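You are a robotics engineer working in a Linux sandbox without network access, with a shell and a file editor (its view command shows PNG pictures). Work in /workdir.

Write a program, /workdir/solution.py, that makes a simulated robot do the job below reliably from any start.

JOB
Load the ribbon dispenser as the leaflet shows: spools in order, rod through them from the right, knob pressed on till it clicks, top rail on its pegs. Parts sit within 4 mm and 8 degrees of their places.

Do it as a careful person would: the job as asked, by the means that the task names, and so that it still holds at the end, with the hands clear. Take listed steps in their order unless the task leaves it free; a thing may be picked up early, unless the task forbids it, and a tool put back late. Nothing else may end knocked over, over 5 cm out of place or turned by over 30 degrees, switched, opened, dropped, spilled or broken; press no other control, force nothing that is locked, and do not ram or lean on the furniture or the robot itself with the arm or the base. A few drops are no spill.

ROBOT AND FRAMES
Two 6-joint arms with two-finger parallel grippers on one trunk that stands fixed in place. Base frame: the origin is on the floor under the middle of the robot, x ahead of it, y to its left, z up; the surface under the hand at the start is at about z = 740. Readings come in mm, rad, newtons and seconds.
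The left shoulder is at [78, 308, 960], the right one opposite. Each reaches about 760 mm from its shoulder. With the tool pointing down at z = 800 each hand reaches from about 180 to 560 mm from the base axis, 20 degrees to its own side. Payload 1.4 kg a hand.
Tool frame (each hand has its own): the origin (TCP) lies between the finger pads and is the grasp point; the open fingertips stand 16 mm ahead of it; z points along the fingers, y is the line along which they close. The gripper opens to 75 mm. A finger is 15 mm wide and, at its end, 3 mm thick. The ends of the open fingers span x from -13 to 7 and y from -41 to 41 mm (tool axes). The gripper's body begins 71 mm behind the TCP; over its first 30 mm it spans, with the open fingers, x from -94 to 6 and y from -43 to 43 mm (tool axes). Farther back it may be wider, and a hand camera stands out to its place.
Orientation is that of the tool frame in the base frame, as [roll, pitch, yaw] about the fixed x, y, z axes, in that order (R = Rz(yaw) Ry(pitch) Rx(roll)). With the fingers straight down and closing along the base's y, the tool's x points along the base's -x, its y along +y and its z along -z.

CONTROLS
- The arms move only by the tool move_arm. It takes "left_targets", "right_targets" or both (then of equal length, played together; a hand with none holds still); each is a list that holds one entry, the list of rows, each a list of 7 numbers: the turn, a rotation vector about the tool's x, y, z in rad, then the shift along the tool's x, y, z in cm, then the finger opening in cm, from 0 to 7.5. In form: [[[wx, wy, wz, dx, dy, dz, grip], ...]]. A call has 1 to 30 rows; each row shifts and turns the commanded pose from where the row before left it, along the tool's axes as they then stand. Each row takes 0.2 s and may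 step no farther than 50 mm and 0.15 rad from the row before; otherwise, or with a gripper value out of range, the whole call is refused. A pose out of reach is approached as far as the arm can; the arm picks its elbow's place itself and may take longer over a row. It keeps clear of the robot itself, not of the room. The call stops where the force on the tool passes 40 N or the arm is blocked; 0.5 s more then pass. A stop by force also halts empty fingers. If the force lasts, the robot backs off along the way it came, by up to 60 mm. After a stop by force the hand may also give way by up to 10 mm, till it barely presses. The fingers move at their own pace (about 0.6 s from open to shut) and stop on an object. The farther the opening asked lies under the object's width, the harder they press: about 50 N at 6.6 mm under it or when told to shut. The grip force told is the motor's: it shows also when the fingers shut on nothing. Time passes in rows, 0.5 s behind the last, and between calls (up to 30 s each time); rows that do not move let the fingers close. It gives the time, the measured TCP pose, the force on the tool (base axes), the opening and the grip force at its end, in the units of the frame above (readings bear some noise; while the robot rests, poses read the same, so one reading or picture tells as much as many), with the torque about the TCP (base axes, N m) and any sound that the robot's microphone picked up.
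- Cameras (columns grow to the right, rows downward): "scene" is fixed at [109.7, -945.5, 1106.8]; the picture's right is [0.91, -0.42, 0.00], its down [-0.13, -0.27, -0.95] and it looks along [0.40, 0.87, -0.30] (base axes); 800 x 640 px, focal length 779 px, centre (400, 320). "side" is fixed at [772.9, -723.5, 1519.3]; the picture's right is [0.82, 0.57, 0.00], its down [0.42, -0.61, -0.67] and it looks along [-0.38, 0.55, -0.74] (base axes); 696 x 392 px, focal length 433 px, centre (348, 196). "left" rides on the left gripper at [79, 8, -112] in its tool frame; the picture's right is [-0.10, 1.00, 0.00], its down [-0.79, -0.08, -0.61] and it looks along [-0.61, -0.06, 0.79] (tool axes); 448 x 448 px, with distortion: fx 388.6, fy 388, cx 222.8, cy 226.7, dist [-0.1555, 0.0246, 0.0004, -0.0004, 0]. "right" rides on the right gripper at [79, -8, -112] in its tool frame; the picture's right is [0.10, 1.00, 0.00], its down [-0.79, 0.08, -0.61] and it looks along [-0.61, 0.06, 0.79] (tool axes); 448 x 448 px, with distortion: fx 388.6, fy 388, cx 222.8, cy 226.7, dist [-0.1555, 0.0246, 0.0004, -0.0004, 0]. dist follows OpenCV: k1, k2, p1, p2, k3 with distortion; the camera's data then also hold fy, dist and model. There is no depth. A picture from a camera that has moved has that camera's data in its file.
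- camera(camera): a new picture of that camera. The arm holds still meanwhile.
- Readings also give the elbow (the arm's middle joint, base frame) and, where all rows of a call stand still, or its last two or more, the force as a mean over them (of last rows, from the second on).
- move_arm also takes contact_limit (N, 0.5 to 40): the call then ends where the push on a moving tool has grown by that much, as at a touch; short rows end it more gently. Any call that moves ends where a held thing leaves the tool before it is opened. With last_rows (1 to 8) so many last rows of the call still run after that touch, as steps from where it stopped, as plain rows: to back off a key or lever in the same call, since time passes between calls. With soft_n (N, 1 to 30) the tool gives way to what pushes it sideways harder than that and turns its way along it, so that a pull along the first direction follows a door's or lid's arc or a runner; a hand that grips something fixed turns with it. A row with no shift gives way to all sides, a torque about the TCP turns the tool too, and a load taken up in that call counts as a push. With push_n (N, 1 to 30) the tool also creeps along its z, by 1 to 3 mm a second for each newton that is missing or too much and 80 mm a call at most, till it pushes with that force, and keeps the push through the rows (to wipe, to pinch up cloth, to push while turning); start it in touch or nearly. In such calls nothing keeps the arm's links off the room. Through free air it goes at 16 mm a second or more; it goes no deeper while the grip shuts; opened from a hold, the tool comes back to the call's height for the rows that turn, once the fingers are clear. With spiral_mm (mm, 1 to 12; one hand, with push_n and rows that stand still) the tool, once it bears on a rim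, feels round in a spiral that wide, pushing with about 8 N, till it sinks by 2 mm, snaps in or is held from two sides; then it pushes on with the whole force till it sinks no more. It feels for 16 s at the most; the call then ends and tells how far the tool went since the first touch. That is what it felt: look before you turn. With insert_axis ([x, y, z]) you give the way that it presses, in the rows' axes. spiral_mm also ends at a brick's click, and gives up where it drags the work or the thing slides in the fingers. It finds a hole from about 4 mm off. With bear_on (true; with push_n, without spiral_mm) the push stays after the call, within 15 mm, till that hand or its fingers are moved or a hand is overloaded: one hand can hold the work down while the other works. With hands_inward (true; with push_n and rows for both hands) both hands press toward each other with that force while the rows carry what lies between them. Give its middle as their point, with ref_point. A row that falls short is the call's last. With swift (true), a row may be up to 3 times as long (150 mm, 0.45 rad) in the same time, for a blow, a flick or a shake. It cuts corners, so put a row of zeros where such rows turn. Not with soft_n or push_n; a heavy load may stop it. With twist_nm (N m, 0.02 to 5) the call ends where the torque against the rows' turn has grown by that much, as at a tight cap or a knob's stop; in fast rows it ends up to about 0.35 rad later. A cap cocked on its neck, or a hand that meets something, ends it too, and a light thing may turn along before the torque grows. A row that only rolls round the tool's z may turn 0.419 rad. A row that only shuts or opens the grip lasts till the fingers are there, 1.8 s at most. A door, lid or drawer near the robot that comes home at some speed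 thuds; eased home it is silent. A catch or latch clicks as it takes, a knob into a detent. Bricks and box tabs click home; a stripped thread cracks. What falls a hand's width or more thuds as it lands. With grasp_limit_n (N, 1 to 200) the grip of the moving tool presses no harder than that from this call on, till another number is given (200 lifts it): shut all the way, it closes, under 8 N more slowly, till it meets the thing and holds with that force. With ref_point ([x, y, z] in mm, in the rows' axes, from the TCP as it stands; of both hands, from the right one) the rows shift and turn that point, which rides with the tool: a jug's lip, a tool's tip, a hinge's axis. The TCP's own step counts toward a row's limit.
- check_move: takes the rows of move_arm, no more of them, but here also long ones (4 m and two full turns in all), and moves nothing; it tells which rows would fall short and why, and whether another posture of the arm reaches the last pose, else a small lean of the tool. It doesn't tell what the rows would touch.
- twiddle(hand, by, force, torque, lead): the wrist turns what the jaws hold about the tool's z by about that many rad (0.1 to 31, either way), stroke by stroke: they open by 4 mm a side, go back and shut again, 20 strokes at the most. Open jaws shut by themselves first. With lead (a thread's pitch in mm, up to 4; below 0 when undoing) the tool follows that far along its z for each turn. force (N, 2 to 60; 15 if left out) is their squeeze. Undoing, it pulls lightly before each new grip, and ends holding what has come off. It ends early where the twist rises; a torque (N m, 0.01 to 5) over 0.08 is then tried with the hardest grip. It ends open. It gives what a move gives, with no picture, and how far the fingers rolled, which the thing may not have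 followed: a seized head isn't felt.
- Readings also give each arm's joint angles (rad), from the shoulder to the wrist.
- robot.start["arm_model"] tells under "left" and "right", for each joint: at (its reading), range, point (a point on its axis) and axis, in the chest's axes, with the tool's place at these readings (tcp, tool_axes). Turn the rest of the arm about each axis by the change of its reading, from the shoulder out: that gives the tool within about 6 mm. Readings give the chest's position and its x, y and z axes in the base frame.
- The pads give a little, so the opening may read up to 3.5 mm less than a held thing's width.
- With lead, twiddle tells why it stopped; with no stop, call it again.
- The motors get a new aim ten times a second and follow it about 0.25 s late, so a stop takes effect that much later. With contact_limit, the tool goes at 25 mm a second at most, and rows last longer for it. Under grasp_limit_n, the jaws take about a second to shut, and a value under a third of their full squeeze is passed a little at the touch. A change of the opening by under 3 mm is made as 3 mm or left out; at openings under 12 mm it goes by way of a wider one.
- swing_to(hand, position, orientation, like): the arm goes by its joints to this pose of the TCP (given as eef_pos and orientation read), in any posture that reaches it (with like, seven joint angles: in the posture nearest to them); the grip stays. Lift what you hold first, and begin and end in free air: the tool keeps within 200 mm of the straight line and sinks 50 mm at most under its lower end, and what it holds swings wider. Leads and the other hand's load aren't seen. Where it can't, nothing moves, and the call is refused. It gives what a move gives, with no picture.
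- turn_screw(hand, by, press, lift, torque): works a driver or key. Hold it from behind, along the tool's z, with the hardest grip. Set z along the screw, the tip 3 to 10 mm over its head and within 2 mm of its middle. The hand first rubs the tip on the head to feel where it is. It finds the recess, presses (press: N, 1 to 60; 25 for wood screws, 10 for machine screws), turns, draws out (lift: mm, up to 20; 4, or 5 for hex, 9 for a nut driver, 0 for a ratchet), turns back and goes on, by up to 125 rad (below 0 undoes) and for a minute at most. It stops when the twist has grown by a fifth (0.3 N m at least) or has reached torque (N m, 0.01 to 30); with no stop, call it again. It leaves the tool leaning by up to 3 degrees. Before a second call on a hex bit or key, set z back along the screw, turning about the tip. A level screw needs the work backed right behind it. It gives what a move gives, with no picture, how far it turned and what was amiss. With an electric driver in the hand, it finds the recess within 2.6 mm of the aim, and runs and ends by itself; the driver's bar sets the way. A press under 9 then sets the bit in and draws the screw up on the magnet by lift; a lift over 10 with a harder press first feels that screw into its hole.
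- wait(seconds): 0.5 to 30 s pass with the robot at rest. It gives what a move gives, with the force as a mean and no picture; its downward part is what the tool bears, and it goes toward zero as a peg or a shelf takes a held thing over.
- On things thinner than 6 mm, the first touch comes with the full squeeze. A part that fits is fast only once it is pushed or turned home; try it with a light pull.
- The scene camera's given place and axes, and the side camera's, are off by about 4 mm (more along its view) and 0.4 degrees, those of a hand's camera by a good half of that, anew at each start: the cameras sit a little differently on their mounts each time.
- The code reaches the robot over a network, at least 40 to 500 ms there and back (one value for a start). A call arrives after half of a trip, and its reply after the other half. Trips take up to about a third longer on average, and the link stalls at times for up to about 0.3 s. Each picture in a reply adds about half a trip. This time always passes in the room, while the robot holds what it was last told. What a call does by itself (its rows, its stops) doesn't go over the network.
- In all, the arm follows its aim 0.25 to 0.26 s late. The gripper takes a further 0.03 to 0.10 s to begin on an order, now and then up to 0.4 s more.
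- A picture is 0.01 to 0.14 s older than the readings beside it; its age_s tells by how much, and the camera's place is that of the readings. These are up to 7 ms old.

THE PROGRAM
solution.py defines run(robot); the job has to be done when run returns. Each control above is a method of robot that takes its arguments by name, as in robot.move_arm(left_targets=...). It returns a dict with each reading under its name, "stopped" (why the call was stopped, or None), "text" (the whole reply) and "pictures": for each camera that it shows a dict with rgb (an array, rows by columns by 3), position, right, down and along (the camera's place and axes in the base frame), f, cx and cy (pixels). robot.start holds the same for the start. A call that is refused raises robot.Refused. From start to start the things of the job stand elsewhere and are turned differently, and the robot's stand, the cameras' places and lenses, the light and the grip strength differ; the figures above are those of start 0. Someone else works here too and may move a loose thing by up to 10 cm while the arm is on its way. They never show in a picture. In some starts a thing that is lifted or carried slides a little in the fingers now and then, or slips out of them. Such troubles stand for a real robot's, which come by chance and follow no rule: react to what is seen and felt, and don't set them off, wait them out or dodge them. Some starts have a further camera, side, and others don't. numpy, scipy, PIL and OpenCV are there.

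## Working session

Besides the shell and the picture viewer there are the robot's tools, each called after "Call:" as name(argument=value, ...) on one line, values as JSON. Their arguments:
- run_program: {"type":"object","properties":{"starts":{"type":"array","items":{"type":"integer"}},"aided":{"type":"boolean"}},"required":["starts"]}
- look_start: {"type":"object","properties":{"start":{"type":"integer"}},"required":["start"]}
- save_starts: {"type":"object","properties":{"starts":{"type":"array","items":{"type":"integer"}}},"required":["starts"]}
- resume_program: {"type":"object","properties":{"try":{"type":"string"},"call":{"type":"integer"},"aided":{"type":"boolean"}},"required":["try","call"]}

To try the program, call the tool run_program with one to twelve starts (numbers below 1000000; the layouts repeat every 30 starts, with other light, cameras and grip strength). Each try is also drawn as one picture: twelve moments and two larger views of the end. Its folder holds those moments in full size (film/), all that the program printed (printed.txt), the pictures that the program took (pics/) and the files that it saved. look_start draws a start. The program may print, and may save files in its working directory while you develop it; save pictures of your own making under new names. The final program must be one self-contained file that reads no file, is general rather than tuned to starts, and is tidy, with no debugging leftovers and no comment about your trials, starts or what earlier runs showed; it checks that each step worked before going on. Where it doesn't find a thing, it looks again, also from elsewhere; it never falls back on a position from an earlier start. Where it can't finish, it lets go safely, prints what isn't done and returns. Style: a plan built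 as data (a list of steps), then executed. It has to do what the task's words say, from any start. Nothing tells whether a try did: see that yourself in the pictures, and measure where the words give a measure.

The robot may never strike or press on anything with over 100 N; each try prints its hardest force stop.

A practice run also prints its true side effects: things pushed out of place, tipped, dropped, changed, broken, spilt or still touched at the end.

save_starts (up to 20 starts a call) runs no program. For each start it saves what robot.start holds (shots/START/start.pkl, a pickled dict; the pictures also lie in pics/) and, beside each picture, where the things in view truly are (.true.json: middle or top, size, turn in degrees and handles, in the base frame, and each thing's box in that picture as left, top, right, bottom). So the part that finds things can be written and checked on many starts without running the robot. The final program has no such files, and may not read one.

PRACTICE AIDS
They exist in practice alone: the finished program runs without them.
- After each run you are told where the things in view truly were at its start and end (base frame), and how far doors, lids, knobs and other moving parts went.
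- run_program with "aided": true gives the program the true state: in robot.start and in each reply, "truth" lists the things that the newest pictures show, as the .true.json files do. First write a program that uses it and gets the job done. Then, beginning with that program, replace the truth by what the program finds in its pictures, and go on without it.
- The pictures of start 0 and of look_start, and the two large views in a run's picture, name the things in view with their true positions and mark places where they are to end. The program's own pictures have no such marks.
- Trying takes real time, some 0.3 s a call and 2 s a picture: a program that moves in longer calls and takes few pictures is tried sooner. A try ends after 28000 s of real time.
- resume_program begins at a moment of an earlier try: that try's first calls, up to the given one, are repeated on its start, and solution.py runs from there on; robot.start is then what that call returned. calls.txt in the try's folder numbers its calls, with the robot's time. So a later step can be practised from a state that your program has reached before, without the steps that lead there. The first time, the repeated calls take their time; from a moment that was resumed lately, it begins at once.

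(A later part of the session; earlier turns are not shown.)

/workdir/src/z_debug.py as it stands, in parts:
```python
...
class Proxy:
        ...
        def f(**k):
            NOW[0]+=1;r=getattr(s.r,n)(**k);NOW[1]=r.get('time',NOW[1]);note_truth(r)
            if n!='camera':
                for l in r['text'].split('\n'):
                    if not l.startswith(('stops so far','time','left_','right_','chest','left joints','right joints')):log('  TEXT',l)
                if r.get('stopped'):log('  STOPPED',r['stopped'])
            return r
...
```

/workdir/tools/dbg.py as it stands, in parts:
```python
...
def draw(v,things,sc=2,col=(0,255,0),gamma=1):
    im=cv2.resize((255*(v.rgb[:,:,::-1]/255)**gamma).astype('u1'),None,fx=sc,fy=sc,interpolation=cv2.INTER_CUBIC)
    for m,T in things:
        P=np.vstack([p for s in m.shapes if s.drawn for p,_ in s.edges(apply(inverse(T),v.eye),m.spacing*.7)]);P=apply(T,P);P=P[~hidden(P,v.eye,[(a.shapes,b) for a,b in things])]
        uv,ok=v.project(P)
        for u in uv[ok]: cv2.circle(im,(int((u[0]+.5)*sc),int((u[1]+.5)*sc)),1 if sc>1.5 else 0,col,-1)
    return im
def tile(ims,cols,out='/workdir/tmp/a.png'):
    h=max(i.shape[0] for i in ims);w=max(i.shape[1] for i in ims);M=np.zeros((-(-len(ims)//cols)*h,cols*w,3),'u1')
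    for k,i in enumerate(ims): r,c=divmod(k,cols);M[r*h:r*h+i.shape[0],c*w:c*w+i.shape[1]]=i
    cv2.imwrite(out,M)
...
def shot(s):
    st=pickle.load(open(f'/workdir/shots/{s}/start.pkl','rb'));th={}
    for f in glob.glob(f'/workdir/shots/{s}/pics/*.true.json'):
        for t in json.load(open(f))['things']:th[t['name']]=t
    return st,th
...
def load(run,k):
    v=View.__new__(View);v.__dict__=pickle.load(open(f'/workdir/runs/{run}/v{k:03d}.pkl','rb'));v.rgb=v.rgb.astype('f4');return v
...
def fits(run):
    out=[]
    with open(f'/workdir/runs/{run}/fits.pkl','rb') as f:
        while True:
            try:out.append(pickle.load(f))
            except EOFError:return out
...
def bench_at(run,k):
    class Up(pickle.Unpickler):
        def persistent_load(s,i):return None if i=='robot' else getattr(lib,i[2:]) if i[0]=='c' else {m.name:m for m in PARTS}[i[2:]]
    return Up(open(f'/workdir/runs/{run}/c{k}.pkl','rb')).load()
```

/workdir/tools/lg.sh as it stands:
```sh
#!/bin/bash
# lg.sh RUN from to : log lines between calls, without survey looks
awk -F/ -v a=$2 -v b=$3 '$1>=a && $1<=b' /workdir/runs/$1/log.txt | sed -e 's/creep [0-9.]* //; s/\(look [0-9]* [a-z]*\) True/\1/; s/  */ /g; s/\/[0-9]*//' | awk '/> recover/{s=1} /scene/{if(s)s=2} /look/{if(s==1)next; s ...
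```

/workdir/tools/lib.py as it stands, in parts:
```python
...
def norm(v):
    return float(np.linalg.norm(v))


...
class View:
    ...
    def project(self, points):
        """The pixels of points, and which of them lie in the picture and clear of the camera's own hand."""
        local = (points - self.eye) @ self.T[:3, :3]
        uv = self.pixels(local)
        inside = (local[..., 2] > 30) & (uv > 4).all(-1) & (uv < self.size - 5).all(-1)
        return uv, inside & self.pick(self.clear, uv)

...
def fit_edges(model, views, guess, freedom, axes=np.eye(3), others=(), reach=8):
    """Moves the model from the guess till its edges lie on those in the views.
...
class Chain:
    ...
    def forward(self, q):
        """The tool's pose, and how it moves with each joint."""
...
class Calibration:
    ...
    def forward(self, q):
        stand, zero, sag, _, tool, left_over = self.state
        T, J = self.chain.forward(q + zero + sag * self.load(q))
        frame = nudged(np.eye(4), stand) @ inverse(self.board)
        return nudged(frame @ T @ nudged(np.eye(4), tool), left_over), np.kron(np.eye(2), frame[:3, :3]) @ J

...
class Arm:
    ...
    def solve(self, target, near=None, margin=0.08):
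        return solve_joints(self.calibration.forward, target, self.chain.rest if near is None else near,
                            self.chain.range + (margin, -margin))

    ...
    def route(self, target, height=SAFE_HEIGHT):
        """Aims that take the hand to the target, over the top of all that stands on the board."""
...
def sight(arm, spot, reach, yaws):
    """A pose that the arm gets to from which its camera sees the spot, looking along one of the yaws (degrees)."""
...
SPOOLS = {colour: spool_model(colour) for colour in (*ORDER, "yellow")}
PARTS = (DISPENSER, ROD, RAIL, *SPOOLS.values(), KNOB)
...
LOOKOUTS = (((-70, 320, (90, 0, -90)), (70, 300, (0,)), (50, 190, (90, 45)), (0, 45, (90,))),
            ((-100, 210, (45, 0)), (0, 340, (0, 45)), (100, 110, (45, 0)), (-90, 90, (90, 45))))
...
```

Call:
run_program(starts=[44,45,46,47,48,49,50,51,52,53])

```text
start 44: the program ran to its end; ended at 800 s after 308 calls; force stops 0; side effects: none; picture: runs/027_start44/film.png
truly, at the start (base frame, mm): ribbon dispenser middle [437.0, -48.0, 789.0], turned -101.0 degrees; red satin spool middle [465.0, 225.0, 774.0], turned -38.0 degrees; black satin spool middle [376.0, 167.0, 774.0], turned -38.0 degrees; pink satin spool middle [467.0, 113.0, 774.0], turned -37.0 degrees; green satin spool middle [464.0, 281.0, 774.0], turned -39.0 degrees; white satin spool middle [375.0, 223.0, 774.0], turned -38.0 degrees; blue satin spool middle [466.0, 169.0, 774.0], turned -38.0 degrees; spool rod middle [489.0, -294.0, 766.0], turned -179.0 degrees; red top rail middle [279.0, -298.0, 757.0], turned -89.0 degrees; red end knob middle [277.0, 142.0, 763.0], turned -90.0 degrees; grey project board middle [375.0, -56.0, 753.0], turned -89.0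 degrees; yellow satin spool middle [374.0, 279.0, 774.0], turned -39.0 degrees
truly, at the end (base frame, mm): ribbon dispenser middle [370.0, -89.0, 789.0], turned -90.0 degrees; red satin spool middle [369.0, -20.0, 786.0], turned 0.0 degrees; black satin spool middle [370.0, -47.0, 786.0], turned 0.0 degrees; pink satin spool middle [370.0, -74.0, 786.0], turned 0.0 degrees; green satin spool middle [370.0, -102.0, 786.0], turned 0.0 degrees; white satin spool middle [370.0, -128.0, 786.0], turned -180.0 degrees; blue satin spool middle [370.0, -157.0, 786.0], turned 0.0 degrees; spool rod middle [370.0, -91.0, 786.0], turned -180.0 degrees; red top rail middle [370.0, -88.0, 824.0], turned -89.0 degrees; red end knob middle [369.0, 17.0, 786.0], turned -180.0 degrees; yellow satin spool middle [374.0, 279.0, 774.0], turned 1.0 degrees; grey project board middle [375.0, -56.0, 753.0], turned -89.0 degrees; grey basket middle [610.0, -650.0, 780.0], turned -180.0 degrees; red t-shirt middle [620.0, -653.0, 776.0], its own corners (two of the hem, then the upper outer ends) [[615.0, -574.0, 745.0], [623.0, -646.0, 745.0], [521.0, -702.0, 745.0], [696.0, -598.0, 745.0]], the middle of its top edge [597.0, -737.0, 749.0], 20% lying open

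start 45: the program ran to its end; ended at 552 s after 244 calls; force stops 0; side effects: none; picture: runs/027_start45/film.png
truly, at the start (base frame, mm): ribbon dispenser middle [322.0, -11.0, 789.0], turned 159.0 degrees; red satin spool middle [486.0, 267.0, 774.0], turned -170.0 degrees; black satin spool middle [394.0, 213.0, 774.0], turned -170.0 degrees; pink satin spool middle [483.0, 155.0, 774.0], turned -170.0 degrees; green satin spool middle [487.0, 323.0, 774.0], turned -170.0 degrees; white satin spool middle [396.0, 269.0, 774.0], turned -170.0 degrees; blue satin spool middle [484.0, 211.0, 774.0], turned -170.0 degrees; spool rod middle [488.0, -252.0, 766.0], turned 179.0 degrees; red top rail middle [278.0, -247.0, 757.0], turned -91.0 degrees; red end knob middle [294.0, 192.0, 763.0], turned -90.0 degrees; yellow satin spool middle [397.0, 325.0, 774.0], turned -170.0 degrees; grey project board middle [384.0, -10.0, 753.0], turned -91.0 degrees
truly, at the end (base frame, mm): ribbon dispenser middle [385.0, -56.0, 789.0], turned -91.0 degrees; red satin spool middle [387.0, 11.0, 786.0], turned 179.0 degrees; black satin spool middle [386.0, -14.0, 786.0], turned 179.0 degrees; pink satin spool middle [483.0, 155.0, 774.0], turned 179.0 degrees; green satin spool middle [487.0, 323.0, 774.0], turned 179.0 degrees; white satin spool middle [396.0, 269.0, 774.0], turned 179.0 degrees; blue satin spool middle [484.0, 211.0, 774.0], turned 179.0 degrees; spool rod middle [488.0, -252.0, 766.0], turned 179.0 degrees; red top rail middle [278.0, -247.0, 757.0], turned -91.0 degrees; red end knob middle [294.0, 192.0, 763.0], turned -52.0 degrees; yellow satin spool middle [397.0, 325.0, 774.0], turned 179.0 degrees; grey basket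 middle [610.0, -600.0, 780.0], turned -180.0 degrees; red t-shirt middle [620.0, -603.0, 776.0], its own corners (two of the hem, then the upper outer ends) [[615.0, -524.0, 745.0], [623.0, -596.0, 745.0], [521.0, -652.0, 745.0], [696.0, -548.0, 745.0]], the middle of its top edge [597.0, -687.0, 749.0], 20% lying open; grey project board middle [384.0, -10.0, 753.0], turned -91.0 degrees
109 load the pink spool: the pink spool isn't where it was seen
141 load the pink spool: the pink spool isn't where it was seen
173 load the pink spool: the pink spool isn't where it was seen
205 load the pink spool: the pink spool isn't where it was seen
237 load the pink spool: the pink spool isn't where it was seen
244 Not done: load the pink spool; load the green spool; load the white spool; load the blue spool; push the rod through; pr

start 46: the program ran to its end; ended at 720 s after 258 calls; force stops 0; side effects: none; picture: runs/027_start46/film.png
truly, at the start (base frame, mm): ribbon dispenser middle [334.0, -227.0, 789.0], turned 154.0 degrees; red satin spool middle [506.0, 85.0, 774.0], turned -174.0 degrees; black satin spool middle [415.0, 29.0, 774.0], turned -174.0 degrees; pink satin spool middle [505.0, -27.0, 774.0], turned -174.0 degrees; green satin spool middle [506.0, 141.0, 774.0], turned -174.0 degrees; white satin spool middle [416.0, 85.0, 774.0], turned -174.0 degrees; blue satin spool middle [505.0, 29.0, 774.0], turned -174.0 degrees; spool rod middle [516.0, -434.0, 766.0], turned 180.0 degrees; red top rail middle [306.0, -433.0, 757.0], turned -91.0 degrees; red end knob middle [315.0, 7.0, 763.0], turned -89.0 degrees; grey project board middle [408.0, -194.0, 753.0], turned -91.0 degrees; yellow satin spool middle [416.0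, 141.0, 774.0], turned -174.0 degrees; ribbon dispenser leaflet middle [717.0, -164.0, 873.0], turned -91.0 degrees
truly, at the end (base frame, mm): ribbon dispenser middle [383.0, -120.0, 789.0], turned -91.0 degrees; red satin spool middle [384.0, -53.0, 786.0], turned -1.0 degrees; black satin spool middle [383.0, -79.0, 786.0], turned 179.0 degrees; pink satin spool middle [505.0, -27.0, 774.0], turned -168.0 degrees; green satin spool middle [506.0, 141.0, 774.0], turned -168.0 degrees; white satin spool middle [416.0, 85.0, 774.0], turned -168.0 degrees; blue satin spool middle [505.0, 29.0, 774.0], turned -168.0 degrees; spool rod middle [516.0, -434.0, 766.0], turned 180.0 degrees; red top rail middle [306.0, -433.0, 757.0], turned -91.0 degrees; red end knob middle [315.0, 7.0, 763.0], turned -89.0 degrees; yellow satin spool middle [416.0, 141.0, 774.0], turned -168.0 degrees; grey project board middle [408.0, -193.0, 753.0], turned -91.0 degrees
123 load the pink spool: the pink spool isn't where it was seen
155 load the pink spool: the pink spool isn't where it was seen
187 load the pink spool: the pink spool isn't where it was seen
219 load the pink spool: the pink spool isn't where it was seen
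251 load the pink spool: the pink spool isn't where it was seen
258 Not done: load the pink spool; load the green spool; load the white spool; load the blue spool; push the rod through; pr

start 47: the program ran to its end; ended at 1050 s after 409 calls; force stops 0; side effects: none; picture: runs/027_start47/film.png
truly, at the start (base frame, mm): ribbon dispenser middle [437.0, -39.0, 789.0], turned 42.0 degrees; red satin spool middle [487.0, 250.0, 774.0], turned -37.0 degrees; black satin spool middle [394.0, 199.0, 774.0], turned -36.0 degrees; pink satin spool middle [481.0, 139.0, 774.0], turned -36.0 degrees; green satin spool middle [490.0, 306.0, 774.0], turned -37.0 degrees; white satin spool middle [397.0, 255.0, 774.0], turned -37.0 degrees; blue satin spool middle [484.0, 195.0, 774.0], turned -36.0 degrees; spool rod middle [473.0, -269.0, 766.0], turned 177.0 degrees; red top rail middle [264.0, -257.0, 757.0], turned -93.0 degrees; red end knob middle [293.0, 182.0, 763.0], turned -94.0 degrees; grey project board middle [377.0, -23.0, 753.0], turned -93.0 degrees; yellow satin spool middle [400.0, 311.0, 774.0], turned -37.0 degrees
truly, at the end (base frame, mm): ribbon dispenser middle [395.0, -70.0, 789.0], turned -93.0 degrees; red satin spool middle [398.0, -2.0, 786.0], turned 177.0 degrees; black satin spool middle [397.0, -29.0, 786.0], turned -3.0 degrees; pink satin spool middle [396.0, -57.0, 786.0], turned 177.0 degrees; green satin spool middle [395.0, -84.0, 786.0], turned -3.0 degrees; white satin spool middle [393.0, -110.0, 786.0], turned 177.0 degrees; blue satin spool middle [392.0, -137.0, 786.0], turned 177.0 degrees; spool rod middle [395.0, -72.0, 786.0], turned -3.0 degrees; red top rail middle [396.0, -70.0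, 824.0], turned -93.0 degrees; red end knob middle [400.0, 36.0, 786.0], turned -3.0 degrees; yellow satin spool middle [400.0, 311.0, 774.0], turned 7.0 degrees; grey basket middle [610.0, -600.0, 780.0], turned -180.0 degrees; red t-shirt middle [620.0, -603.0, 776.0], its own corners (two of the hem, then the upper outer ends) [[615.0, -524.0, 745.0], [623.0, -596.0, 745.0], [521.0, -652.0, 745.0], [696.0, -548.0, 745.0]], the middle of its top edge [597.0, -687.0, 749.0], 20% lying open; grey project board middle [377.0, -23.0, 753.0], turned -93.0 degrees
106 turn the dispenser to face the robot: the dispenser doesn't get to face the robot

start 48: the program ran to its end; ended at 911 s after 324 calls; force stops 0; side effects: none; picture: runs/027_start48/film.png
truly, at the start (base frame, mm): ribbon dispenser middle [322.0, -120.0, 789.0], turned 74.0 degrees; red satin spool middle [480.0, 161.0, 774.0], turned -170.0 degrees; black satin spool middle [389.0, 108.0, 774.0], turned -170.0 degrees; pink satin spool middle [477.0, 49.0, 774.0], turned -170.0 degrees; green satin spool middle [482.0, 217.0, 774.0], turned -170.0 degrees; white satin spool middle [390.0, 164.0, 774.0], turned -170.0 degrees; blue satin spool middle [479.0, 105.0, 774.0], turned -170.0 degrees; spool rod middle [480.0, -358.0, 766.0], turned 179.0 degrees; red top rail middle [270.0, -352.0, 757.0], turned -92.0 degrees; red end knob middle [288.0, 88.0, 763.0], turned -91.0 degrees; grey project board middle [377.0, -115.0, 753.0], turned -92.0 degrees; yellow satin spool middle [392.0, 220.0, 774.0], turned -170.0 degrees; ribbon dispenser leaflet middle [671.0, -116.0, 873.0], turned -88.0 degrees
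truly, at the end (base frame, mm): ribbon dispenser middle [369.0, -89.0, 789.0], turned -93.0 degrees; red satin spool middle [373.0, -21.0, 786.0], turned -3.0 degrees; black satin spool middle [372.0, -48.0, 786.0], turned -3.0 degrees; pink satin spool middle [370.0, -75.0, 786.0], turned -3.0 degrees; green satin spool middle [369.0, -102.0, 786.0], turned 177.0 degrees; white satin spool middle [367.0, -130.0, 786.0], turned 177.0 degrees; blue satin spool middle [366.0, -156.0, 786.0], turned -3.0 degrees; spool rod middle [369.0, -91.0, 786.0], turned -3.0 degrees; red top rail middle [370.0, -89.0, 824.0], turned -93.0 degrees; red end knob middle [375.0, 17.0, 786.0], turned -3.0 degrees; yellow satin spool middle [392.0, 220.0, 774.0], turned 178.0 degrees; grey project board middle [377.0, -115.0, 753.0], turned -92.0 degrees

start 49: the program ran to its end; ended at 842 s after 343 calls; force stops 0; side effects: none; picture: runs/027_start49/film.png
truly, at the start (base frame, mm): ribbon dispenser middle [351.0, -105.0, 789.0], turned -56.0 degrees; red satin spool middle [476.0, 174.0, 774.0], turned -164.0 degrees; black satin spool middle [386.0, 118.0, 774.0], turned -164.0 degrees; pink satin spool middle [476.0, 62.0, 774.0], turned -164.0 degrees; green satin spool middle [476.0, 230.0, 774.0], turned -164.0 degrees; white satin spool middle [386.0, 174.0, 774.0], turned -164.0 degrees; blue satin spool middle [476.0, 118.0, 774.0], turned -164.0 degrees; spool rod middle [490.0, -345.0, 766.0], turned -180.0 degrees; red top rail middle [280.0, -344.0, 757.0], turned -90.0 degrees; red end knob middle [286.0, 96.0, 763.0], turned -90.0 degrees; grey project board middle [380.0, -105.0, 753.0], turned -90.0 degrees; yellow satin spool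 middle [386.0, 230.0, 774.0], turned -164.0 degrees
truly, at the end (base frame, mm): ribbon dispenser middle [372.0, -93.0, 789.0], turned -90.0 degrees; red satin spool middle [372.0, -24.0, 786.0], turned 0.0 degrees; black satin spool middle [372.0, -51.0, 786.0], turned 0.0 degrees; pink satin spool middle [372.0, -78.0, 786.0], turned 0.0 degrees; green satin spool middle [372.0, -106.0, 786.0], turned 180.0 degrees; white satin spool middle [372.0, -133.0, 786.0], turned 0.0 degrees; blue satin spool middle [372.0, -159.0, 786.0], turned 0.0 degrees; spool rod middle [372.0, -95.0, 786.0], turned 180.0 degrees; red top rail middle [373.0, -92.0, 824.0], turned -90.0 degrees; red end knob middle [372.0, 13.0, 786.0], turned 0.0 degrees; yellow satin spool middle [386.0, 230.0, 774.0], turned -157.0 degrees; grey project board middle [380.0, -105.0, 753.0], turned -90.0 degrees
273 put the rail on its pegs: stopped in row 5 (right hand): the held thing left the tool; the commanded pose is n

start 50: the program ran to its end; ended at 872 s after 329 calls; force stops 0; side effects: none; picture: runs/027_start50/film.png
truly, at the start (base frame, mm): ribbon dispenser middle [418.0, -196.0, 789.0], turned -161.0 degrees; red satin spool middle [487.0, 123.0, 774.0], turned -73.0 degrees; black satin spool middle [395.0, 71.0, 774.0], turned -71.0 degrees; pink satin spool middle [483.0, 11.0, 774.0], turned -70.0 degrees; green satin spool middle [490.0, 179.0, 774.0], turned -75.0 degrees; white satin spool middle [398.0, 127.0, 774.0], turned -73.0 degrees; blue satin spool middle [485.0, 67.0, 774.0], turned -71.0 degrees; spool rod middle [480.0, -397.0, 766.0], turned 178.0 degrees; red top rail middle [270.0, -387.0, 757.0], turned -93.0 degrees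; red end knob middle [294.0, 52.0, 763.0], turned -93.0 degrees; grey project board middle [380.0, -152.0, 753.0], turned -93.0 degrees; yellow satin spool middle [400.0, 182.0, 774.0], turned -75.0 degrees; ribbon dispenser leaflet middle [700.0, -197.0, 873.0], turned -99.0 degrees
truly, at the end (base frame, mm): ribbon dispenser middle [361.0, -93.0, 789.0], turned -93.0 degrees; red satin spool middle [365.0, -25.0, 786.0], turned 177.0 degrees; black satin spool middle [363.0, -53.0, 786.0], turned -3.0 degrees; pink satin spool middle [362.0, -79.0, 786.0], turned -3.0 degrees; green satin spool middle [360.0, -106.0, 786.0], turned 177.0 degrees; white satin spool middle [359.0, -134.0, 786.0], turned -3.0 degrees; blue satin spool middle [357.0, -161.0, 786.0], turned 177.0 degrees; spool rod middle [361.0, -96.0, 786.0], turned 177.0 degrees; red top rail middle [361.0, -93.0, 824.0], turned -93.0 degrees; red end knob middle [367.0, 12.0, 786.0], turned 176.0 degrees; yellow satin spool middle [400.0, 182.0, 774.0], turned -13.0 degrees; grey project board middle [380.0, -152.0, 753.0], turned -93.0 degrees

start 51: the program ran to its end; ended at 893 s after 312 calls; force stops 0; side effects: none; picture: runs/027_start51/film.png
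truly, at the start (base frame, mm): ribbon dispenser middle [471.0, -53.0, 789.0], turned -109.0 degrees; red satin spool middle [565.0, 271.0, 774.0], turned -166.0 degrees; black satin spool middle [475.0, 214.0, 774.0], turned -166.0 degrees; pink satin spool middle [566.0, 159.0, 774.0], turned -166.0 degrees; green satin spool middle [565.0, 327.0, 774.0], turned -166.0 degrees; white satin spool middle [475.0, 270.0, 774.0], turned -166.0 degrees; blue satin spool middle [565.0, 215.0, 774.0], turned -166.0 degrees; spool rod middle [584.0, -248.0, 766.0], turned -179.0 degrees; red top rail middle [374.0, -250.0, 757.0], turned -90.0 degrees; red end knob middle [376.0, 190.0, 763.0], turned -89.0 degrees; grey project board middle [472.0, -9.0, 753.0], turned -90.0 degrees; yellow satin spool middle [475.0, 326.0, 774.0], turned -166.0 degrees
truly, at the end (base frame, mm): ribbon dispenser middle [448.0, -40.0, 789.0], turned -90.0 degrees; red satin spool middle [448.0, 28.0, 786.0], turned 0.0 degrees; black satin spool middle [448.0, 1.0, 786.0], turned 0.0 degrees; pink satin spool middle [448.0, -26.0, 786.0], turned 0.0 degrees; green satin spool middle [448.0, -54.0, 786.0], turned -180.0 degrees; white satin spool middle [448.0, -80.0, 786.0], turned 0.0 degrees; blue satin spool middle [448.0, -108.0, 786.0], turned -180.0 degrees; spool rod middle [448.0, -43.0, 786.0], turned 0.0 degrees; red top rail middle [449.0, -40.0, 824.0], turned -90.0 degrees; red end knob middle [448.0, 65.0, 786.0], turned 0.0 degrees; yellow satin spool middle [475.0, 326.0, 774.0], turned 0.0 degrees

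start 52: the program ran to its end; ended at 880 s after 334 calls; force stops 0; side effects: none; picture: runs/027_start52/film.png
truly, at the start (base frame, mm): ribbon dispenser middle [434.0, -114.0, 789.0], turned 137.0 degrees; red satin spool middle [489.0, 146.0, 774.0], turned -76.0 degrees; black satin spool middle [399.0, 91.0, 774.0], turned -75.0 degrees; pink satin spool middle [488.0, 34.0, 774.0], turned -74.0 degrees; green satin spool middle [490.0, 202.0, 774.0], turned -77.0 degrees; white satin spool middle [399.0, 147.0, 774.0], turned -76.0 degrees; blue satin spool middle [489.0, 90.0, 774.0], turned -75.0 degrees; spool rod middle [498.0, -373.0, 766.0], turned 180.0 degrees; red top rail middle [288.0, -371.0, 757.0], turned -91.0 degrees; red end knob middle [298.0, 69.0, 763.0], turned -91.0 degrees; yellow satin spool middle [400.0, 203.0, 774.0], turned -77.0 degrees; grey project board middle [391.0, -132.0, 753.0], turned -91.0 degrees; ribbon dispenser leaflet middle [674.0, -120.0, 873.0], turned -89.0 degrees
truly, at the end (base frame, mm): ribbon dispenser middle [371.0, -75.0, 789.0], turned -90.0 degrees; red satin spool middle [371.0, -6.0, 786.0], turned 180.0 degrees; black satin spool middle [371.0, -33.0, 786.0], turned 0.0 degrees; pink satin spool middle [371.0, -60.0, 786.0], turned -1.0 degrees; green satin spool middle [371.0, -88.0, 786.0], turned 180.0 degrees; white satin spool middle [371.0, -114.0, 786.0], turned 0.0 degrees; blue satin spool middle [371.0, -142.0, 786.0], turned 0.0 degrees; spool rod middle [371.0, -77.0, 786.0], turned 0.0 degrees; red top rail middle [372.0, -75.0, 824.0], turned -90.0 degrees; red end knob middle [372.0, 31.0, 786.0], turned 0.0 degrees; yellow satin spool middle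 [400.0, 203.0, 774.0], turned -12.0 degrees; grey project board middle [391.0, -132.0, 753.0], turned -91.0 degrees

start 53: the program ran to its end; ended at 27 s after 14 calls; force stops 0; side effects: none; picture: runs/027_start53/film.png
truly, at the start (base frame, mm): ribbon dispenser middle [350.0, -146.0, 789.0], turned -85.0 degrees; red satin spool middle [404.0, 231.0, 774.0], turned 82.0 degrees; black satin spool middle [315.0, 174.0, 774.0], turned 73.0 degrees; pink satin spool middle [405.0, 119.0, 774.0], turned 66.0 degrees; green satin spool middle [403.0, 287.0, 774.0], turned 90.0 degrees; white satin spool middle [314.0, 230.0, 774.0], turned 81.0 degrees; blue satin spool middle [405.0, 175.0, 774.0], turned 74.0 degrees; spool rod middle [425.0, -288.0, 766.0], turned -179.0 degrees; red top rail middle [215.0, -291.0, 757.0], turned -89.0 degrees; red end knob middle [215.0, 149.0, 763.0], turned -90.0 degrees; yellow satin spool middle [313.0, 286.0, 774.0], turned 89.0 degrees; grey project board middle [312.0, -49.0, 753.0], turned -89.0 degrees; ribbon dispenser leaflet middle [616.0, -27.0, 873.0], turned -92.0 degrees
truly, at the end (base frame, mm): ribbon dispenser middle [350.0, -146.0, 789.0], turned -85.0 degrees; red satin spool middle [404.0, 231.0, 774.0], turned 82.0 degrees; black satin spool middle [315.0, 174.0, 774.0], turned 73.0 degrees; pink satin spool middle [405.0, 119.0, 774.0], turned 66.0 degrees; green satin spool middle [403.0, 287.0, 774.0], turned 90.0 degrees; white satin spool middle [314.0, 230.0, 774.0], turned 81.0 degrees; blue satin spool middle [405.0, 175.0, 774.0], turned 74.0 degrees; spool rod middle [425.0, -288.0, 766.0], turned -179.0 degrees; red top rail middle [215.0, -291.0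, 757.0], turned -89.0 degrees; red end knob middle [215.0, 149.0, 763.0], turned -90.0 degrees; yellow satin spool middle [313.0, 286.0, 774.0], turned 89.0 degrees; grey basket middle [560.0, -650.0, 780.0], turned 180.0 degrees; red t-shirt middle [569.0, -653.0, 776.0], its own corners (two of the hem, then the upper outer ends) [[565.0, -574.0, 745.0], [573.0, -646.0, 745.0], [471.0, -702.0, 745.0], [646.0, -598.0, 745.0]], the middle of its top edge [547.0, -737.0, 749.0], 20% lying open; grey project board middle [312.0, -49.0, 753.0], turned -89.0 degrees
4 find the parts: right hand out of reach, approached as far as the arm can: row 8 (row 8: the arm would meet th
7 find the parts: right hand out of reach, approached as far as the arm can: row 2 (row 2: the arm would meet th
14 Not done: find the parts; turn the dispenser to face the robot; load the red spool; load the black spool; load the pink
```

```bash
cd /workdir/tools; ./lg.sh 027_start45 104 145 | uniq | head -40; echo; grep -n "FIND pink\|fit pink" ../runs/027_start46/log.txt | head -12; echo; cat ../runs/027_start53/log.txt | cut -c1-400 | head -30
```

```text
106 look 23 left [ 0.8 0.8 -0.1 0. -0.1 0. ] at [ 4. 1. 90.] grip 65.50
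106 fit dispenser [ 0.1 -0.2 -0.2 -0. -0. 0. ] sup 0.93 merit 0.65 n 259
106 fit black spool [ 0. 1.7 -0.1 0. 0. 0.2] sup 0.85 merit 0.61 n 86
106 STEP 5 load the pink spool real 623
109 look 24 left [-0.1 -0.3 0.1 0.1 0. -0.1] at [ 95. 188. 98.] grip 75.10
109 fit pink spool [-0. -0. -0.1 -0. -0. 0.4] sup 0.50 merit 0.31 n 173
109 FIND pink spool [ 97. 140.7 17.1] yaw -163.60 pitch 74.48 sup 0.21 merit 0.07
109 FIND pink spool [ -22.7 -116.1 49.8] yaw -135.78 pitch 32.51 sup 0.27 merit 0.03
109 SAY load the pink spool: the pink spool isn't where it was seen
109 > recover load the pink spool
109 > free_hands
137 scene 33
137 fit pink spool [-0. 0. 0.1 -0.1 0. 0.1] sup 0.70 merit 0.53 n 678
137 fit green spool [-0.3 2.6 -0.2 0.1 0. 2.6] sup 0.66 merit 0.38 n 435
141 look 34 left [ 0.3 -0.6 0.7 0. -0.1 -0.1] at [ 95. 191. 98.] grip 75.10
141 fit pink spool [-0.1 -0.1 -0.1 -0. -0. 0.1] sup 0.52 merit 0.34 n 170
141 FIND pink spool [ 95. 166.4 26.9] yaw 0.08 pitch 0.21 sup 0.54 merit 0.35
141 FIND pink spool [ -19.4 -127.2 50.3] yaw -1.28 pitch 1.15 sup 0.31 merit 0.03
141 fit pink spool [ 0. 0.6 -0.1 -0. -0. 0. ] sup 0.52 merit 0.34 n 170
141 SAY load the pink spool: the pink spool isn't where it was seen
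141 > recover load the pink spool
141 > free_hands

22:22/38   FIND pink spool [ 95.2 167.3  27.1] yaw 179.05 pitch 1.48 sup 0.62 merit 0.42
23:22/38   fit pink spool [ 0.   0.5 -0.2 -0.   0.  -0. ] sup 0.59 merit 0.40 n 692
90:123/346   fit pink spool [-0.3 -0.8 -0.1 -0.   0.   1. ] sup 0.53 merit 0.35 n 173
91:123/346   FIND pink spool [ 94.2 139.6  15.8] yaw 132.50 pitch 75.11 sup 0.24 merit 0.09
92:123/346   FIND pink spool [-25.3 117.8  51.7] yaw -171.05 pitch 33.97 sup 0.46 merit 0.05
108:151/395   fit pink spool [-0.   0.3 -0.2 -0.  -0.   1.7] sup 0.57 merit 0.38 n 688
109:151/395   FIND pink spool [ 95.2 167.1  27. ] yaw -0.14 pitch -1.80 sup 0.62 merit 0.41
110:151/395   FIND pink spool [-90.4 209.9  38.9] yaw 94.67 pitch 5.99 sup 0.14 merit 0.01
111:151/395   fit pink spool [ 0.   0.9 -0.2 -0.  -0.   0.9] sup 0.57 merit 0.38 n 688
118:155/434   fit pink spool [-0.2 -1.  -0.  -0.  -0.  -0.7] sup 0.52 merit 0.33 n 174
119:155/434   FIND pink spool [ 95.  166.4  26.9] yaw 0.07 pitch 0.18 sup 0.53 merit 0.35
120:155/434   FIND pink spool [-22.2 125.   50.5] yaw 163.25 pitch 36.76 sup 0.55 merit 0.06

0/0 STEP 0 find the board real 0
1/0 STEP 1 find the parts real 27
2/11   TEXT right hand out of reach, approached as far as the arm can: row 8 (row 8: the arm would meet the robot's body; short by 15.0 mm and 0.017 rad)
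4/13 SAY find the parts: right hand out of reach, approached as far as the arm can: row 8 (row 8: the arm would meet the robot's body; short by 15.0 mm and 0.017 rad)
4/13  > recover find the parts
5/14   TEXT right hand out of reach, approached as far as the arm can: row 2 (row 2: the arm would meet the robot's body; short by 18.0 mm and 0.017 rad)
7/15 SAY find the parts: right hand out of reach, approached as far as the arm can: row 2 (row 2: the arm would meet the robot's body; short by 18.0 mm and 0.017 rad)
7/15  > free_hands
14/27 SAY Not done: find the parts; turn the dispenser to face the robot; load the red spool; load the black spool; load the pink spool; load the green spool; load the white spool; load the blue spool; push the rod through; press the knob on; centre the rod; put the rail on its pegs; check the whole
14/27 END real 42
```

```bash
cd /workdir/tools; cat > /tmp/t3.py <<'EOF'
import sys;sys.path.insert(0,'/workdir/tools')
from dbg import *
ims=[]
for run,k in(('027_start45',24),('027_start46',None),('027_start44',None)):
    F=[f for f in fits(run) if f[0]=='pink spool' and len(f[1])==1]
    n,ks,T,s,m=F[0];v=load(run,ks[0]);print(run,ks,s,m)
    uv=v.project(T[:3,3][None])[0][0]*4
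    for im in(draw(v,[],4) if 0 else cv2.resize(v.rgb[:,:,::-1].astype('u1'),None,fx=4,fy=4,interpolation=cv2.INTER_CUBIC),draw(v,[(SPOOLS['pink'],T)],4)):
        x,y=uv.astype(int);ims.append(np.ascontiguousarray(im[max(y-260,0):y+260,max(x-200,0):x+200][::-1,::-1]))
tile(ims[::2]+ims[1::2],3)
EOF
python3 /tmp/t3.py
```

```text
027_start45 [24] 0.49710982658959535 0.31249835008467464
027_start46 [25] 0.5260115606936416 0.3471774197160738
027_start44 [21] 0.5988700564971752 0.43177576100332865
```

View /workdir/tmp/a.png

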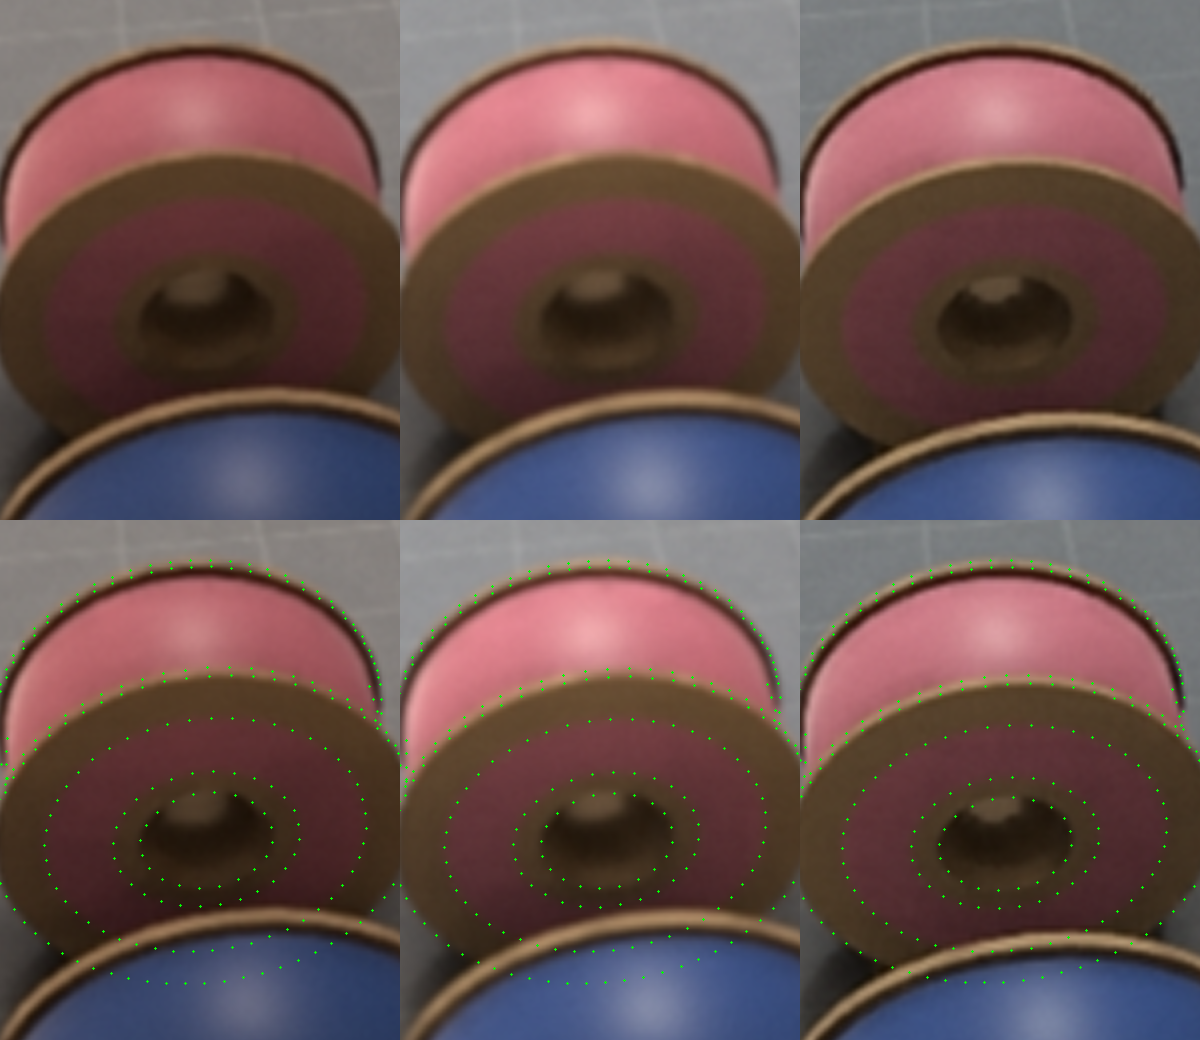

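```bash
cd /workdir/tools; cat > evalfit.py <<'EOF'
"""re-rates logged fits with the present lib and a variant; usage: import, call table(variant)"""
import lib
from dbg import *
from functools import lru_cache
M={m.name:m for m in PARTS}
RUNS=sorted(r.split('/')[-1] for r in glob.glob('/workdir/runs/02[6-9]_*')+glob.glob('/workdir/runs/03*'))
def cases(run):
    ld=lru_cache(None)(lambda k:load(run,k));places={}
    for n,ks,T,s,m in fits(run):
        if s<=0:continue
        yield n,ks,[ld(k) for k in ks],T,s,m,[(M[o].shapes,P) for o,P in places.items() if o!=n]
        if s>=.53 and m>=max(.03,(.69-s)/.6):places[n]=T
EOF
cat > /tmp/t4.py <<'EOF'
import sys;sys.path.insert(0,'/workdir/tools')
from evalfit import *
old=lib.edge_offsets
def mk(thr):
  def new(view, image, uv, normals, reach):
    steps = np.arange(-reach - 2, reach + 2.01, 0.5)
    profile = 0
    for aside in (-1.5, -.5, .5, 1.5):
        at = ((uv + aside * normals[:, ::-1] * (1, -1))[:, None] + steps[:, None] * normals[:, None]).astype("f4")
        profile = profile + np.atleast_3d(cv2.remap(image, at[..., 0], at[..., 1], cv2.INTER_LINEAR)) / 4
    slope = np.linalg.norm(profile[:, 4:-2] - profile[:, 2:-4], axis=2)
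    rise = np.linalg.norm(profile[:, 7:-1] - profile[:, 1:-7], axis=2)
    before, top, after = slope[:, :-2], slope[:, 1:-1], slope[:, 2:]
    merit = ((top >= after) & (top > before) & ((top > 8)|(rise>thr)&(top>.3*rise))) * np.minimum(top, 40)
    merit = merit * np.exp(-1.5 * (steps[4:-4] / reach) ** 2)
    best = (np.arange(len(uv)), merit.argmax(1))
    fraction = (after - before)[best] / 4 / np.maximum((2 * top - before - after)[best], 1e-3)
    return steps[4:-4][best[1]] + fraction, merit[best] > 0
  return new
out=[]
for run in RUNS:
  for n,ks,vs,T,s,m,oth in cases(run):
    if len(ks)>3 or (s>.8):continue
    r=[]
    for f in(old,mk(14),mk(10)):
        lib.edge_offsets=f;r.append(fit_edges(M[n],vs,T,[2,2,1,.02,.02,.02],others=oth,reach=3).support)
    out.append((run,n,ks,T,s,m,r))
pickle.dump(out,open('/tmp/ev.pkl','wb'))
EOF
time python3 /tmp/t4.py; cat > /tmp/t5.py <<'EOF'
import pickle,numpy as np
np.set_printoptions(precision=2,suppress=True,linewidth=170)
out=pickle.load(open('/tmp/ev.pkl','rb'))
for n in sorted({o[1] for o in out}):
    for good in(1,0):
        R=np.array([o[6] for o in out if o[1]==n and (o[4]>=.49 and o[5]>=max(.03,(.67-o[4])/.6))==good])
        if len(R):print(n,good,len(R),'min',R.min(0),'p10',np.percentile(R,10,0),'med',np.median(R,0),'max',R.max(0))
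EOF
python3 /tmp/t5.py
```

```text
Traceback (most recent call last):
  File "/tmp/t4.py", line 22, in <module>
    for n,ks,vs,T,s,m,oth in cases(run):
                             ~~~~~^^^^^
  File "/workdir/tools/evalfit.py", line 9, in cases
    for n,ks,T,s,m in fits(run):
                      ~~~~^^^^^
  File "/workdir/tools/dbg.py", line 33, in fits
    with open(f'/workdir/runs/{run}/fits.pkl','rb') as f:
         ~~~~^^^^^^^^^^^^^^^^^^^^^^^^^^^^^^^^^^^^^^
FileNotFoundError: [Errno 2] No such file or directory: '/workdir/runs/027_start53/fits.pkl'

real	1m41.065s
user	1m39.623s
sys	0m0.917s
Traceback (most recent call last):
  File "/tmp/t5.py", line 3, in <module>
    out=pickle.load(open('/tmp/ev.pkl','rb'))
                    ~~~~^^^^^^^^^^^^^^^^^^^^
FileNotFoundError: [Errno 2] No such file or directory: '/tmp/ev.pkl'
```

```bash
cd /workdir/tools; sed -i "s#^RUNS=.*#RUNS=sorted(r.split('/')[-2] for r in glob.glob('/workdir/runs/02[6-9]_*/fits.pkl')+glob.glob('/workdir/runs/03*/fits.pkl'))#" evalfit.py; python3 /tmp/t4.py; python3 /tmp/t5.py
```

```text
black spool 1 8 min [0.67 0.72 0.73] p10 [0.73 0.74 0.74] med [0.78 0.8  0.81] max [0.85 0.85 0.85]
blue spool 1 7 min [0.62 0.62 0.62] p10 [0.7 0.7 0.7] med [0.78 0.77 0.77] max [0.85 0.87 0.87]
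dispenser 1 203 min [0.55 0.57 0.6 ] p10 [0.69 0.7  0.73] med [0.76 0.78 0.8 ] max [0.85 0.87 0.91]
dispenser 0 26 min [0.05 0.07 0.09] p10 [0.09 0.09 0.13] med [0.22 0.25 0.28] max [0.51 0.53 0.56]
green spool 1 6 min [0.56 0.55 0.59] p10 [0.58 0.57 0.6 ] med [0.73 0.73 0.74] max [0.79 0.77 0.77]
green spool 0 2 min [0.35 0.37 0.39] p10 [0.37 0.38 0.4 ] med [0.42 0.44 0.46] max [0.48 0.51 0.52]
knob 1 37 min [0.63 0.63 0.7 ] p10 [0.64 0.67 0.73] med [0.7  0.77 0.81] max [0.81 0.89 0.94]
pink spool 1 89 min [0.49 0.62 0.63] p10 [0.52 0.64 0.71] med [0.6  0.72 0.78] max [0.83 0.92 0.93]
pink spool 0 28 min [0.18 0.21 0.23] p10 [0.19 0.23 0.27] med [0.34 0.37 0.39] max [0.63 0.66 0.75]
rail 1 171 min [0.52 0.54 0.54] p10 [0.57 0.59 0.6 ] med [0.62 0.68 0.73] max [0.84 0.91 0.95]
rail 0 33 min [0.09 0.12 0.14] p10 [0.13 0.18 0.19] med [0.21 0.24 0.29] max [0.56 0.58 0.62]
red spool 1 4 min [0.6  0.57 0.6 ] p10 [0.65 0.61 0.64] med [0.78 0.76 0.78] max [0.8  0.81 0.83]
red spool 0 2 min [0.2  0.2  0.24] p10 [0.23 0.23 0.26] med [0.34 0.35 0.36] max [0.48 0.49 0.49]
rod 1 99 min [0.53 0.52 0.55] p10 [0.58 0.58 0.59] med [0.67 0.66 0.7 ] max [0.82 0.81 0.83]
rod 0 161 min [0.22 0.23 0.27] p10 [0.31 0.31 0.34] med [0.4  0.41 0.44] max [0.91 0.91 0.91]
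white spool 1 17 min [0.57 0.59 0.61] p10 [0.67 0.67 0.69] med [0.78 0.76 0.76] max [0.85 0.85 0.9 ]
white spool 0 2 min [0.5  0.5  0.53] p10 [0.5  0.5  0.53] med [0.5  0.51 0.54] max [0.51 0.53 0.55]
```

```bash
cd /workdir/runs/027_start53; ls; cat calls.txt | cut -c1-260 | head -8; cd ../../tools; cat > /tmp/t6.py <<'EOF'
import sys;sys.path.insert(0,'/workdir/tools')
from dbg import *
b=bench_at('027_start53',1)
print(b.board)
for arm in b.arms:
    x,y,yaws=LOOKOUTS[0][0]
    T=sight(arm,(x,y*arm.side,0),300,-arm.side*np.array(yaws))
    print(arm.name,'now',(b.board@arm.T)[:3,3],arm.joints,'to',(b.board@T)[:3,3],arm.solve(T))
    for q in arm.route(T):
        F=arm.chain.forward(q)[0];print(F[:3,3].round(),Rotation.from_matrix(F[:3,:3]).as_euler('xyz',True).round(),q.round(2))
print(arm.chain.points,arm.chain.range)
EOF
python3 /tmp/t6.py | tail -36; python3 - <<'EOF'
import sys;sys.path.insert(0,'/workdir/tools')
from dbg import *
print([(n,shot(n)[1]['grey project board']['centre'][:2]) for n in range(30)])
EOF
```

```text
c0.pkl
c0.txt
c1.pkl
c1.txt
calls.txt
film
film.png
log.txt
moves.txt
pics
printed.txt
solution.py
1 0.1 s camera
2 11.2 s move_arm
3 12.0 s swing_to
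4 12.8 s swing_to
5 13.9 s move_arm
6 14.7 s swing_to
7 15.4 s swing_to
8 16.5 s wait
[259. 282. 938.] [-178.    8.  119.] [ 0.16 -0.21  2.16  1.14  1.44 -0.91]
[255. 296. 927.] [-178.    9.  111.] [ 0.09 -0.24  2.23  1.12  1.42 -1.11]
[252. 310. 918.] [-179.    9.  105.] [ 0.03 -0.26  2.28  1.1   1.41 -1.29]
[249. 321. 909.] [-179.   10.   99.] [-0.03 -0.27  2.32  1.09  1.4  -1.45]
[247. 329. 903.] [-180.   10.   94.] [-0.08 -0.28  2.35  1.08  1.39 -1.58]
[245. 335. 899.] [-180.   10.   91.] [-0.11 -0.28  2.37  1.08  1.39 -1.66]
[245. 337. 898.] [-180.   10.   90.] [-0.13 -0.28  2.38  1.07  1.39 -1.69]
[245. 337. 898.] [-180.   10.   90.] [-0.13 -0.28  2.38  1.07  1.39 -1.69]
[245. 337. 898.] [-180.   10.   90.] [-0.13 -0.28  2.38  1.07  1.39 -1.69]
[245. 337. 898.] [-179.   10.   91.] [-0.12 -0.27  2.37  1.08  1.4  -1.68]
right now [ 245.37 -108.25 1029.11] [0.68 0.13 1.5  1.51 1.56 0.68] to [ 183.17 -369.22  900.91] [-0.45 -0.47  2.49  0.98  1.5  -0.45]
[ 249. -109. 1027.] [ 180.   -0. -180.] [0.68 0.13 1.5  1.51 1.56 0.68]
[ 249. -120. 1024.] [ 180.    1. -180.] [0.66 0.08 1.56 1.48 1.58 0.65]
[ 244. -140. 1014.] [ 180.    2. -180.] [0.62 0.01 1.68 1.43 1.58 0.61]
[ 236. -169.  999.] [ 180.    3. -180.] [ 0.55 -0.09  1.83  1.36  1.59  0.54]
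[ 227. -204.  981.] [-180.    4. -180.] [ 0.45 -0.21  2.    1.29  1.6   0.44]
[ 217. -242.  962.] [-180.    5. -179.] [ 0.3  -0.32  2.15  1.23  1.6   0.29]
[ 207. -277.  943.] [ 179.    6. -179.] [ 0.12 -0.41  2.28  1.16  1.57  0.11]
[ 199. -312.  925.] [ 179.    8. -179.] [-0.09 -0.47  2.39  1.1   1.55 -0.1 ]
[ 192. -341.  911.] [ 180.    9. -179.] [-0.28 -0.49  2.45  1.04  1.52 -0.28]
[ 185. -361.  898.] [ 179.    8. -179.] [-0.41 -0.46  2.49  0.99  1.5  -0.41]
[ 183. -368.  895.] [ 179.    8. -179.] [-0.46 -0.45  2.5   0.97  1.49 -0.46]
[ 183. -368.  895.] [ 179.    8. -179.] [-0.46 -0.45  2.5   0.97  1.49 -0.46]
[ 183. -368.  895.] [ 179.    8. -179.] [-0.46 -0.45  2.5   0.97  1.49 -0.46]
[ 185. -369.  899.] [-180.    9. -180.] [-0.45 -0.47  2.49  0.98  1.5  -0.45]
[[  60.  -299.9  919.1]
 [  75.5 -287.3  960. ]
 [ 101.  -266.5 1221.9]
 [ 293.5 -110.  1267.5]
 [ 324.3  -85.  1193.6]
 [ 293.6 -109.7 1158.2]] [[-2.58  3.02]
 [-1.54  2.06]
 [ 0.03  3.05]
 [-1.54  1.54]
 [ 0.03  3.11]
 [-2.06  2.06]]
[(0, [403.0, -173.0]), (1, [376.0, -144.0]), (2, [361.0, -99.0]), (3, [485.0, -10.0]), (4, [386.0, -50.0]), (5, [386.0, -151.0]), (6, [388.0, -53.0]), (7, [438.0, -144.0]), (8, [491.0, -27.0]), (9, [428.0, -209.0]), (10, [412.0, -41.0]), (11, [433.0, -15.0]), (12, [475.0, -47.0]), (13, [448.0, -185.0]), (14, [375.0, -56.0]), (15, [384.0, -10.0]), (16, [408.0, -194.0]), (17, [377.0, -23.0]), (18, [377.0, -115.0]), (19, [380.0, -105.0]), (20, [380.0, -152.0]), (21, [472.0, -9.0]), (22, [391.0, -132.0]), (23, [312.0, -49.0]), (24, [478.0, -38.0]), (25, [380.0, -122.0]), (26, [365.0, -83.0]), (27, [377.0, -129.0]), (28, [386.0, -59.0]), (29, [426.0, -63.0])]
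```

```bash
cd /workdir/tools; ./lg.sh 027_start47 22 150 | uniq | grep -v "look" | head -60
```

```text
22 scene 8
22 FIND dispenser [ 61. -13. 0.] yaw 134.88 pitch -0.03 sup 0.80 merit 0.51
22 fit dispenser [-0. -0. 0. 0. -0. -0.] sup 0.80 merit 0.51 n 2667
22 FIND rod [ 110.1 -239.9 19.9] yaw -0.07 pitch -0.00 sup 0.87 merit 0.72
22 fit rod [-0. -0. -0.1 -0. 0. -0. ] sup 0.87 merit 0.72 n 523
22 FIND rail [-100. -239.8 11.3] yaw 179.98 pitch -0.06 sup 0.92 merit 0.79
22 fit rail [ 0. -0. -0.1 0.1 0.1 0. ] sup 0.92 merit 0.79 n 848
22 FIND red spool [ 95.2 279. 27.7] yaw 0.06 pitch 0.03 sup 0.81 merit 0.54
22 fit red spool [-0. -0. 0.1 0. 0. -0. ] sup 0.81 merit 0.54 n 631
22 FIND black spool [ 5.1 223. 27.7] yaw 0.04 pitch -0.01 sup 0.92 merit 0.40
22 fit black spool [-0. 0. 0.1 -0. 0. -0. ] sup 0.92 merit 0.40 n 790
22 FIND pink spool [ 95.1 166.9 27.7] yaw 0.00 pitch -0.03 sup 0.60 merit 0.35
22 fit pink spool [ 0. -0. 0.1 -0. 0. -0.1] sup 0.60 merit 0.35 n 664
22 FIND green spool [ 95.1 335.4 27.6] yaw 1.20 pitch 0.04 sup 0.80 merit 0.49
22 fit green spool [-0. -0. -0. 0. 0. -0.] sup 0.80 merit 0.49 n 417
22 FIND white spool [ 5.1 279. 27.6] yaw 0.07 pitch 0.07 sup 0.84 merit 0.55
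22 fit white spool [-0. -0. 0. 0.1 0. -0. ] sup 0.83 merit 0.54 n 663
22 FIND blue spool [ 95.2 223. 27.6] yaw -0.04 pitch -0.04 sup 0.86 merit 0.48
22 fit blue spool [-0. 0. -0. -0. 0. 0.] sup 0.86 merit 0.48 n 742
22 FIND yellow spool [ 5.2 335.1 27.6] yaw -0.16 pitch -0.03 sup 0.82 merit 0.70
22 fit yellow spool [-0. -0. 0. -0. 0. -0.] sup 0.82 merit 0.70 n 585
22 FIND knob [-94.9 199.9 16.9] yaw 1.02 pitch -0.00 sup 0.88 merit 0.76
22 fit knob [-0. 0. -0.1 -0. -0. -0.7] sup 0.87 merit 0.76 n 390
22 STEP 2 turn the dispenser to face the robot real 444
23 TEXT head pan, tilt: [-0.304, 1.063]
24 TEXT head pan, tilt: [-0.304, 1.063]
25 TEXT head pan, tilt: [-0.304, 1.063]
26 fit dispenser [ 0.1 -0.1 -0.1 0.1 0.1 0. ] sup 0.85 merit 0.60 n 576
26 > carry_plan
27 TEXT head pan, tilt: [-0.304, 1.063]
28 TEXT head pan, tilt: [-0.304, 1.063]
29 TEXT head pan, tilt: [-0.304, 1.063]
30 fit dispenser [-0.2 0.1 -0.2 -0. 0. 0. ] sup 0.88 merit 0.64 n 568
30 > grip right dispenser
31 TEXT head pan, tilt: [-0.304, 1.063]
32 TEXT head pan, tilt: [-0.304, 1.063]
33 TEXT head pan, tilt: [-0.304, 1.063]
34 fit dispenser [ 0.1 -0.1 0.1 -0. -0.1 -0. ] sup 0.79 merit 0.67 n 372
35 TEXT head pan, tilt: [-0.304, 1.063]
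36 TEXT head pan, tilt: [-0.304, 1.063]
37 TEXT head pan, tilt: [-0.304, 1.063]
38 TEXT head pan, tilt: [-0.304, 1.063]
39 TEXT head pan, tilt: [-0.304, 1.063]
40 TEXT head pan, tilt: [-0.304, 1.063]
41 TEXT head pan, tilt: [-0.304, 1.063]
42 TEXT head pan, tilt: [-0.304, 1.063]
43 TEXT head pan, tilt: [-0.304, 1.063]
44 fit dispenser [ 0.5 -1.4 -0.1 -0. 0.1 -0.2] sup 0.88 merit 0.67 n 583
44 > carry_plan
45 TEXT head pan, tilt: [-0.304, 1.063]
46 TEXT head pan, tilt: [-0.304, 1.063]
47 fit dispenser [-0. 0.1 -0.1 0.1 0.1 0.1] sup 0.87 merit 0.71 n 581
47 > grip right dispenser
48 TEXT head pan, tilt: [-0.304, 1.063]
49 TEXT head pan, tilt: [-0.304, 1.063]
50 TEXT head pan, tilt: [-0.304, 1.063]
51 TEXT head pan, tilt: [-0.304, 1.063]
52 fit dispenser [-0.1 -0.2 -0.1 -0. 0.1 -0. ] sup 0.84 merit 0.69 n 376
53 TEXT head pan, tilt: [-0.304, 1.063]
54 TEXT head pan, tilt: [-0.304, 1.063]
```

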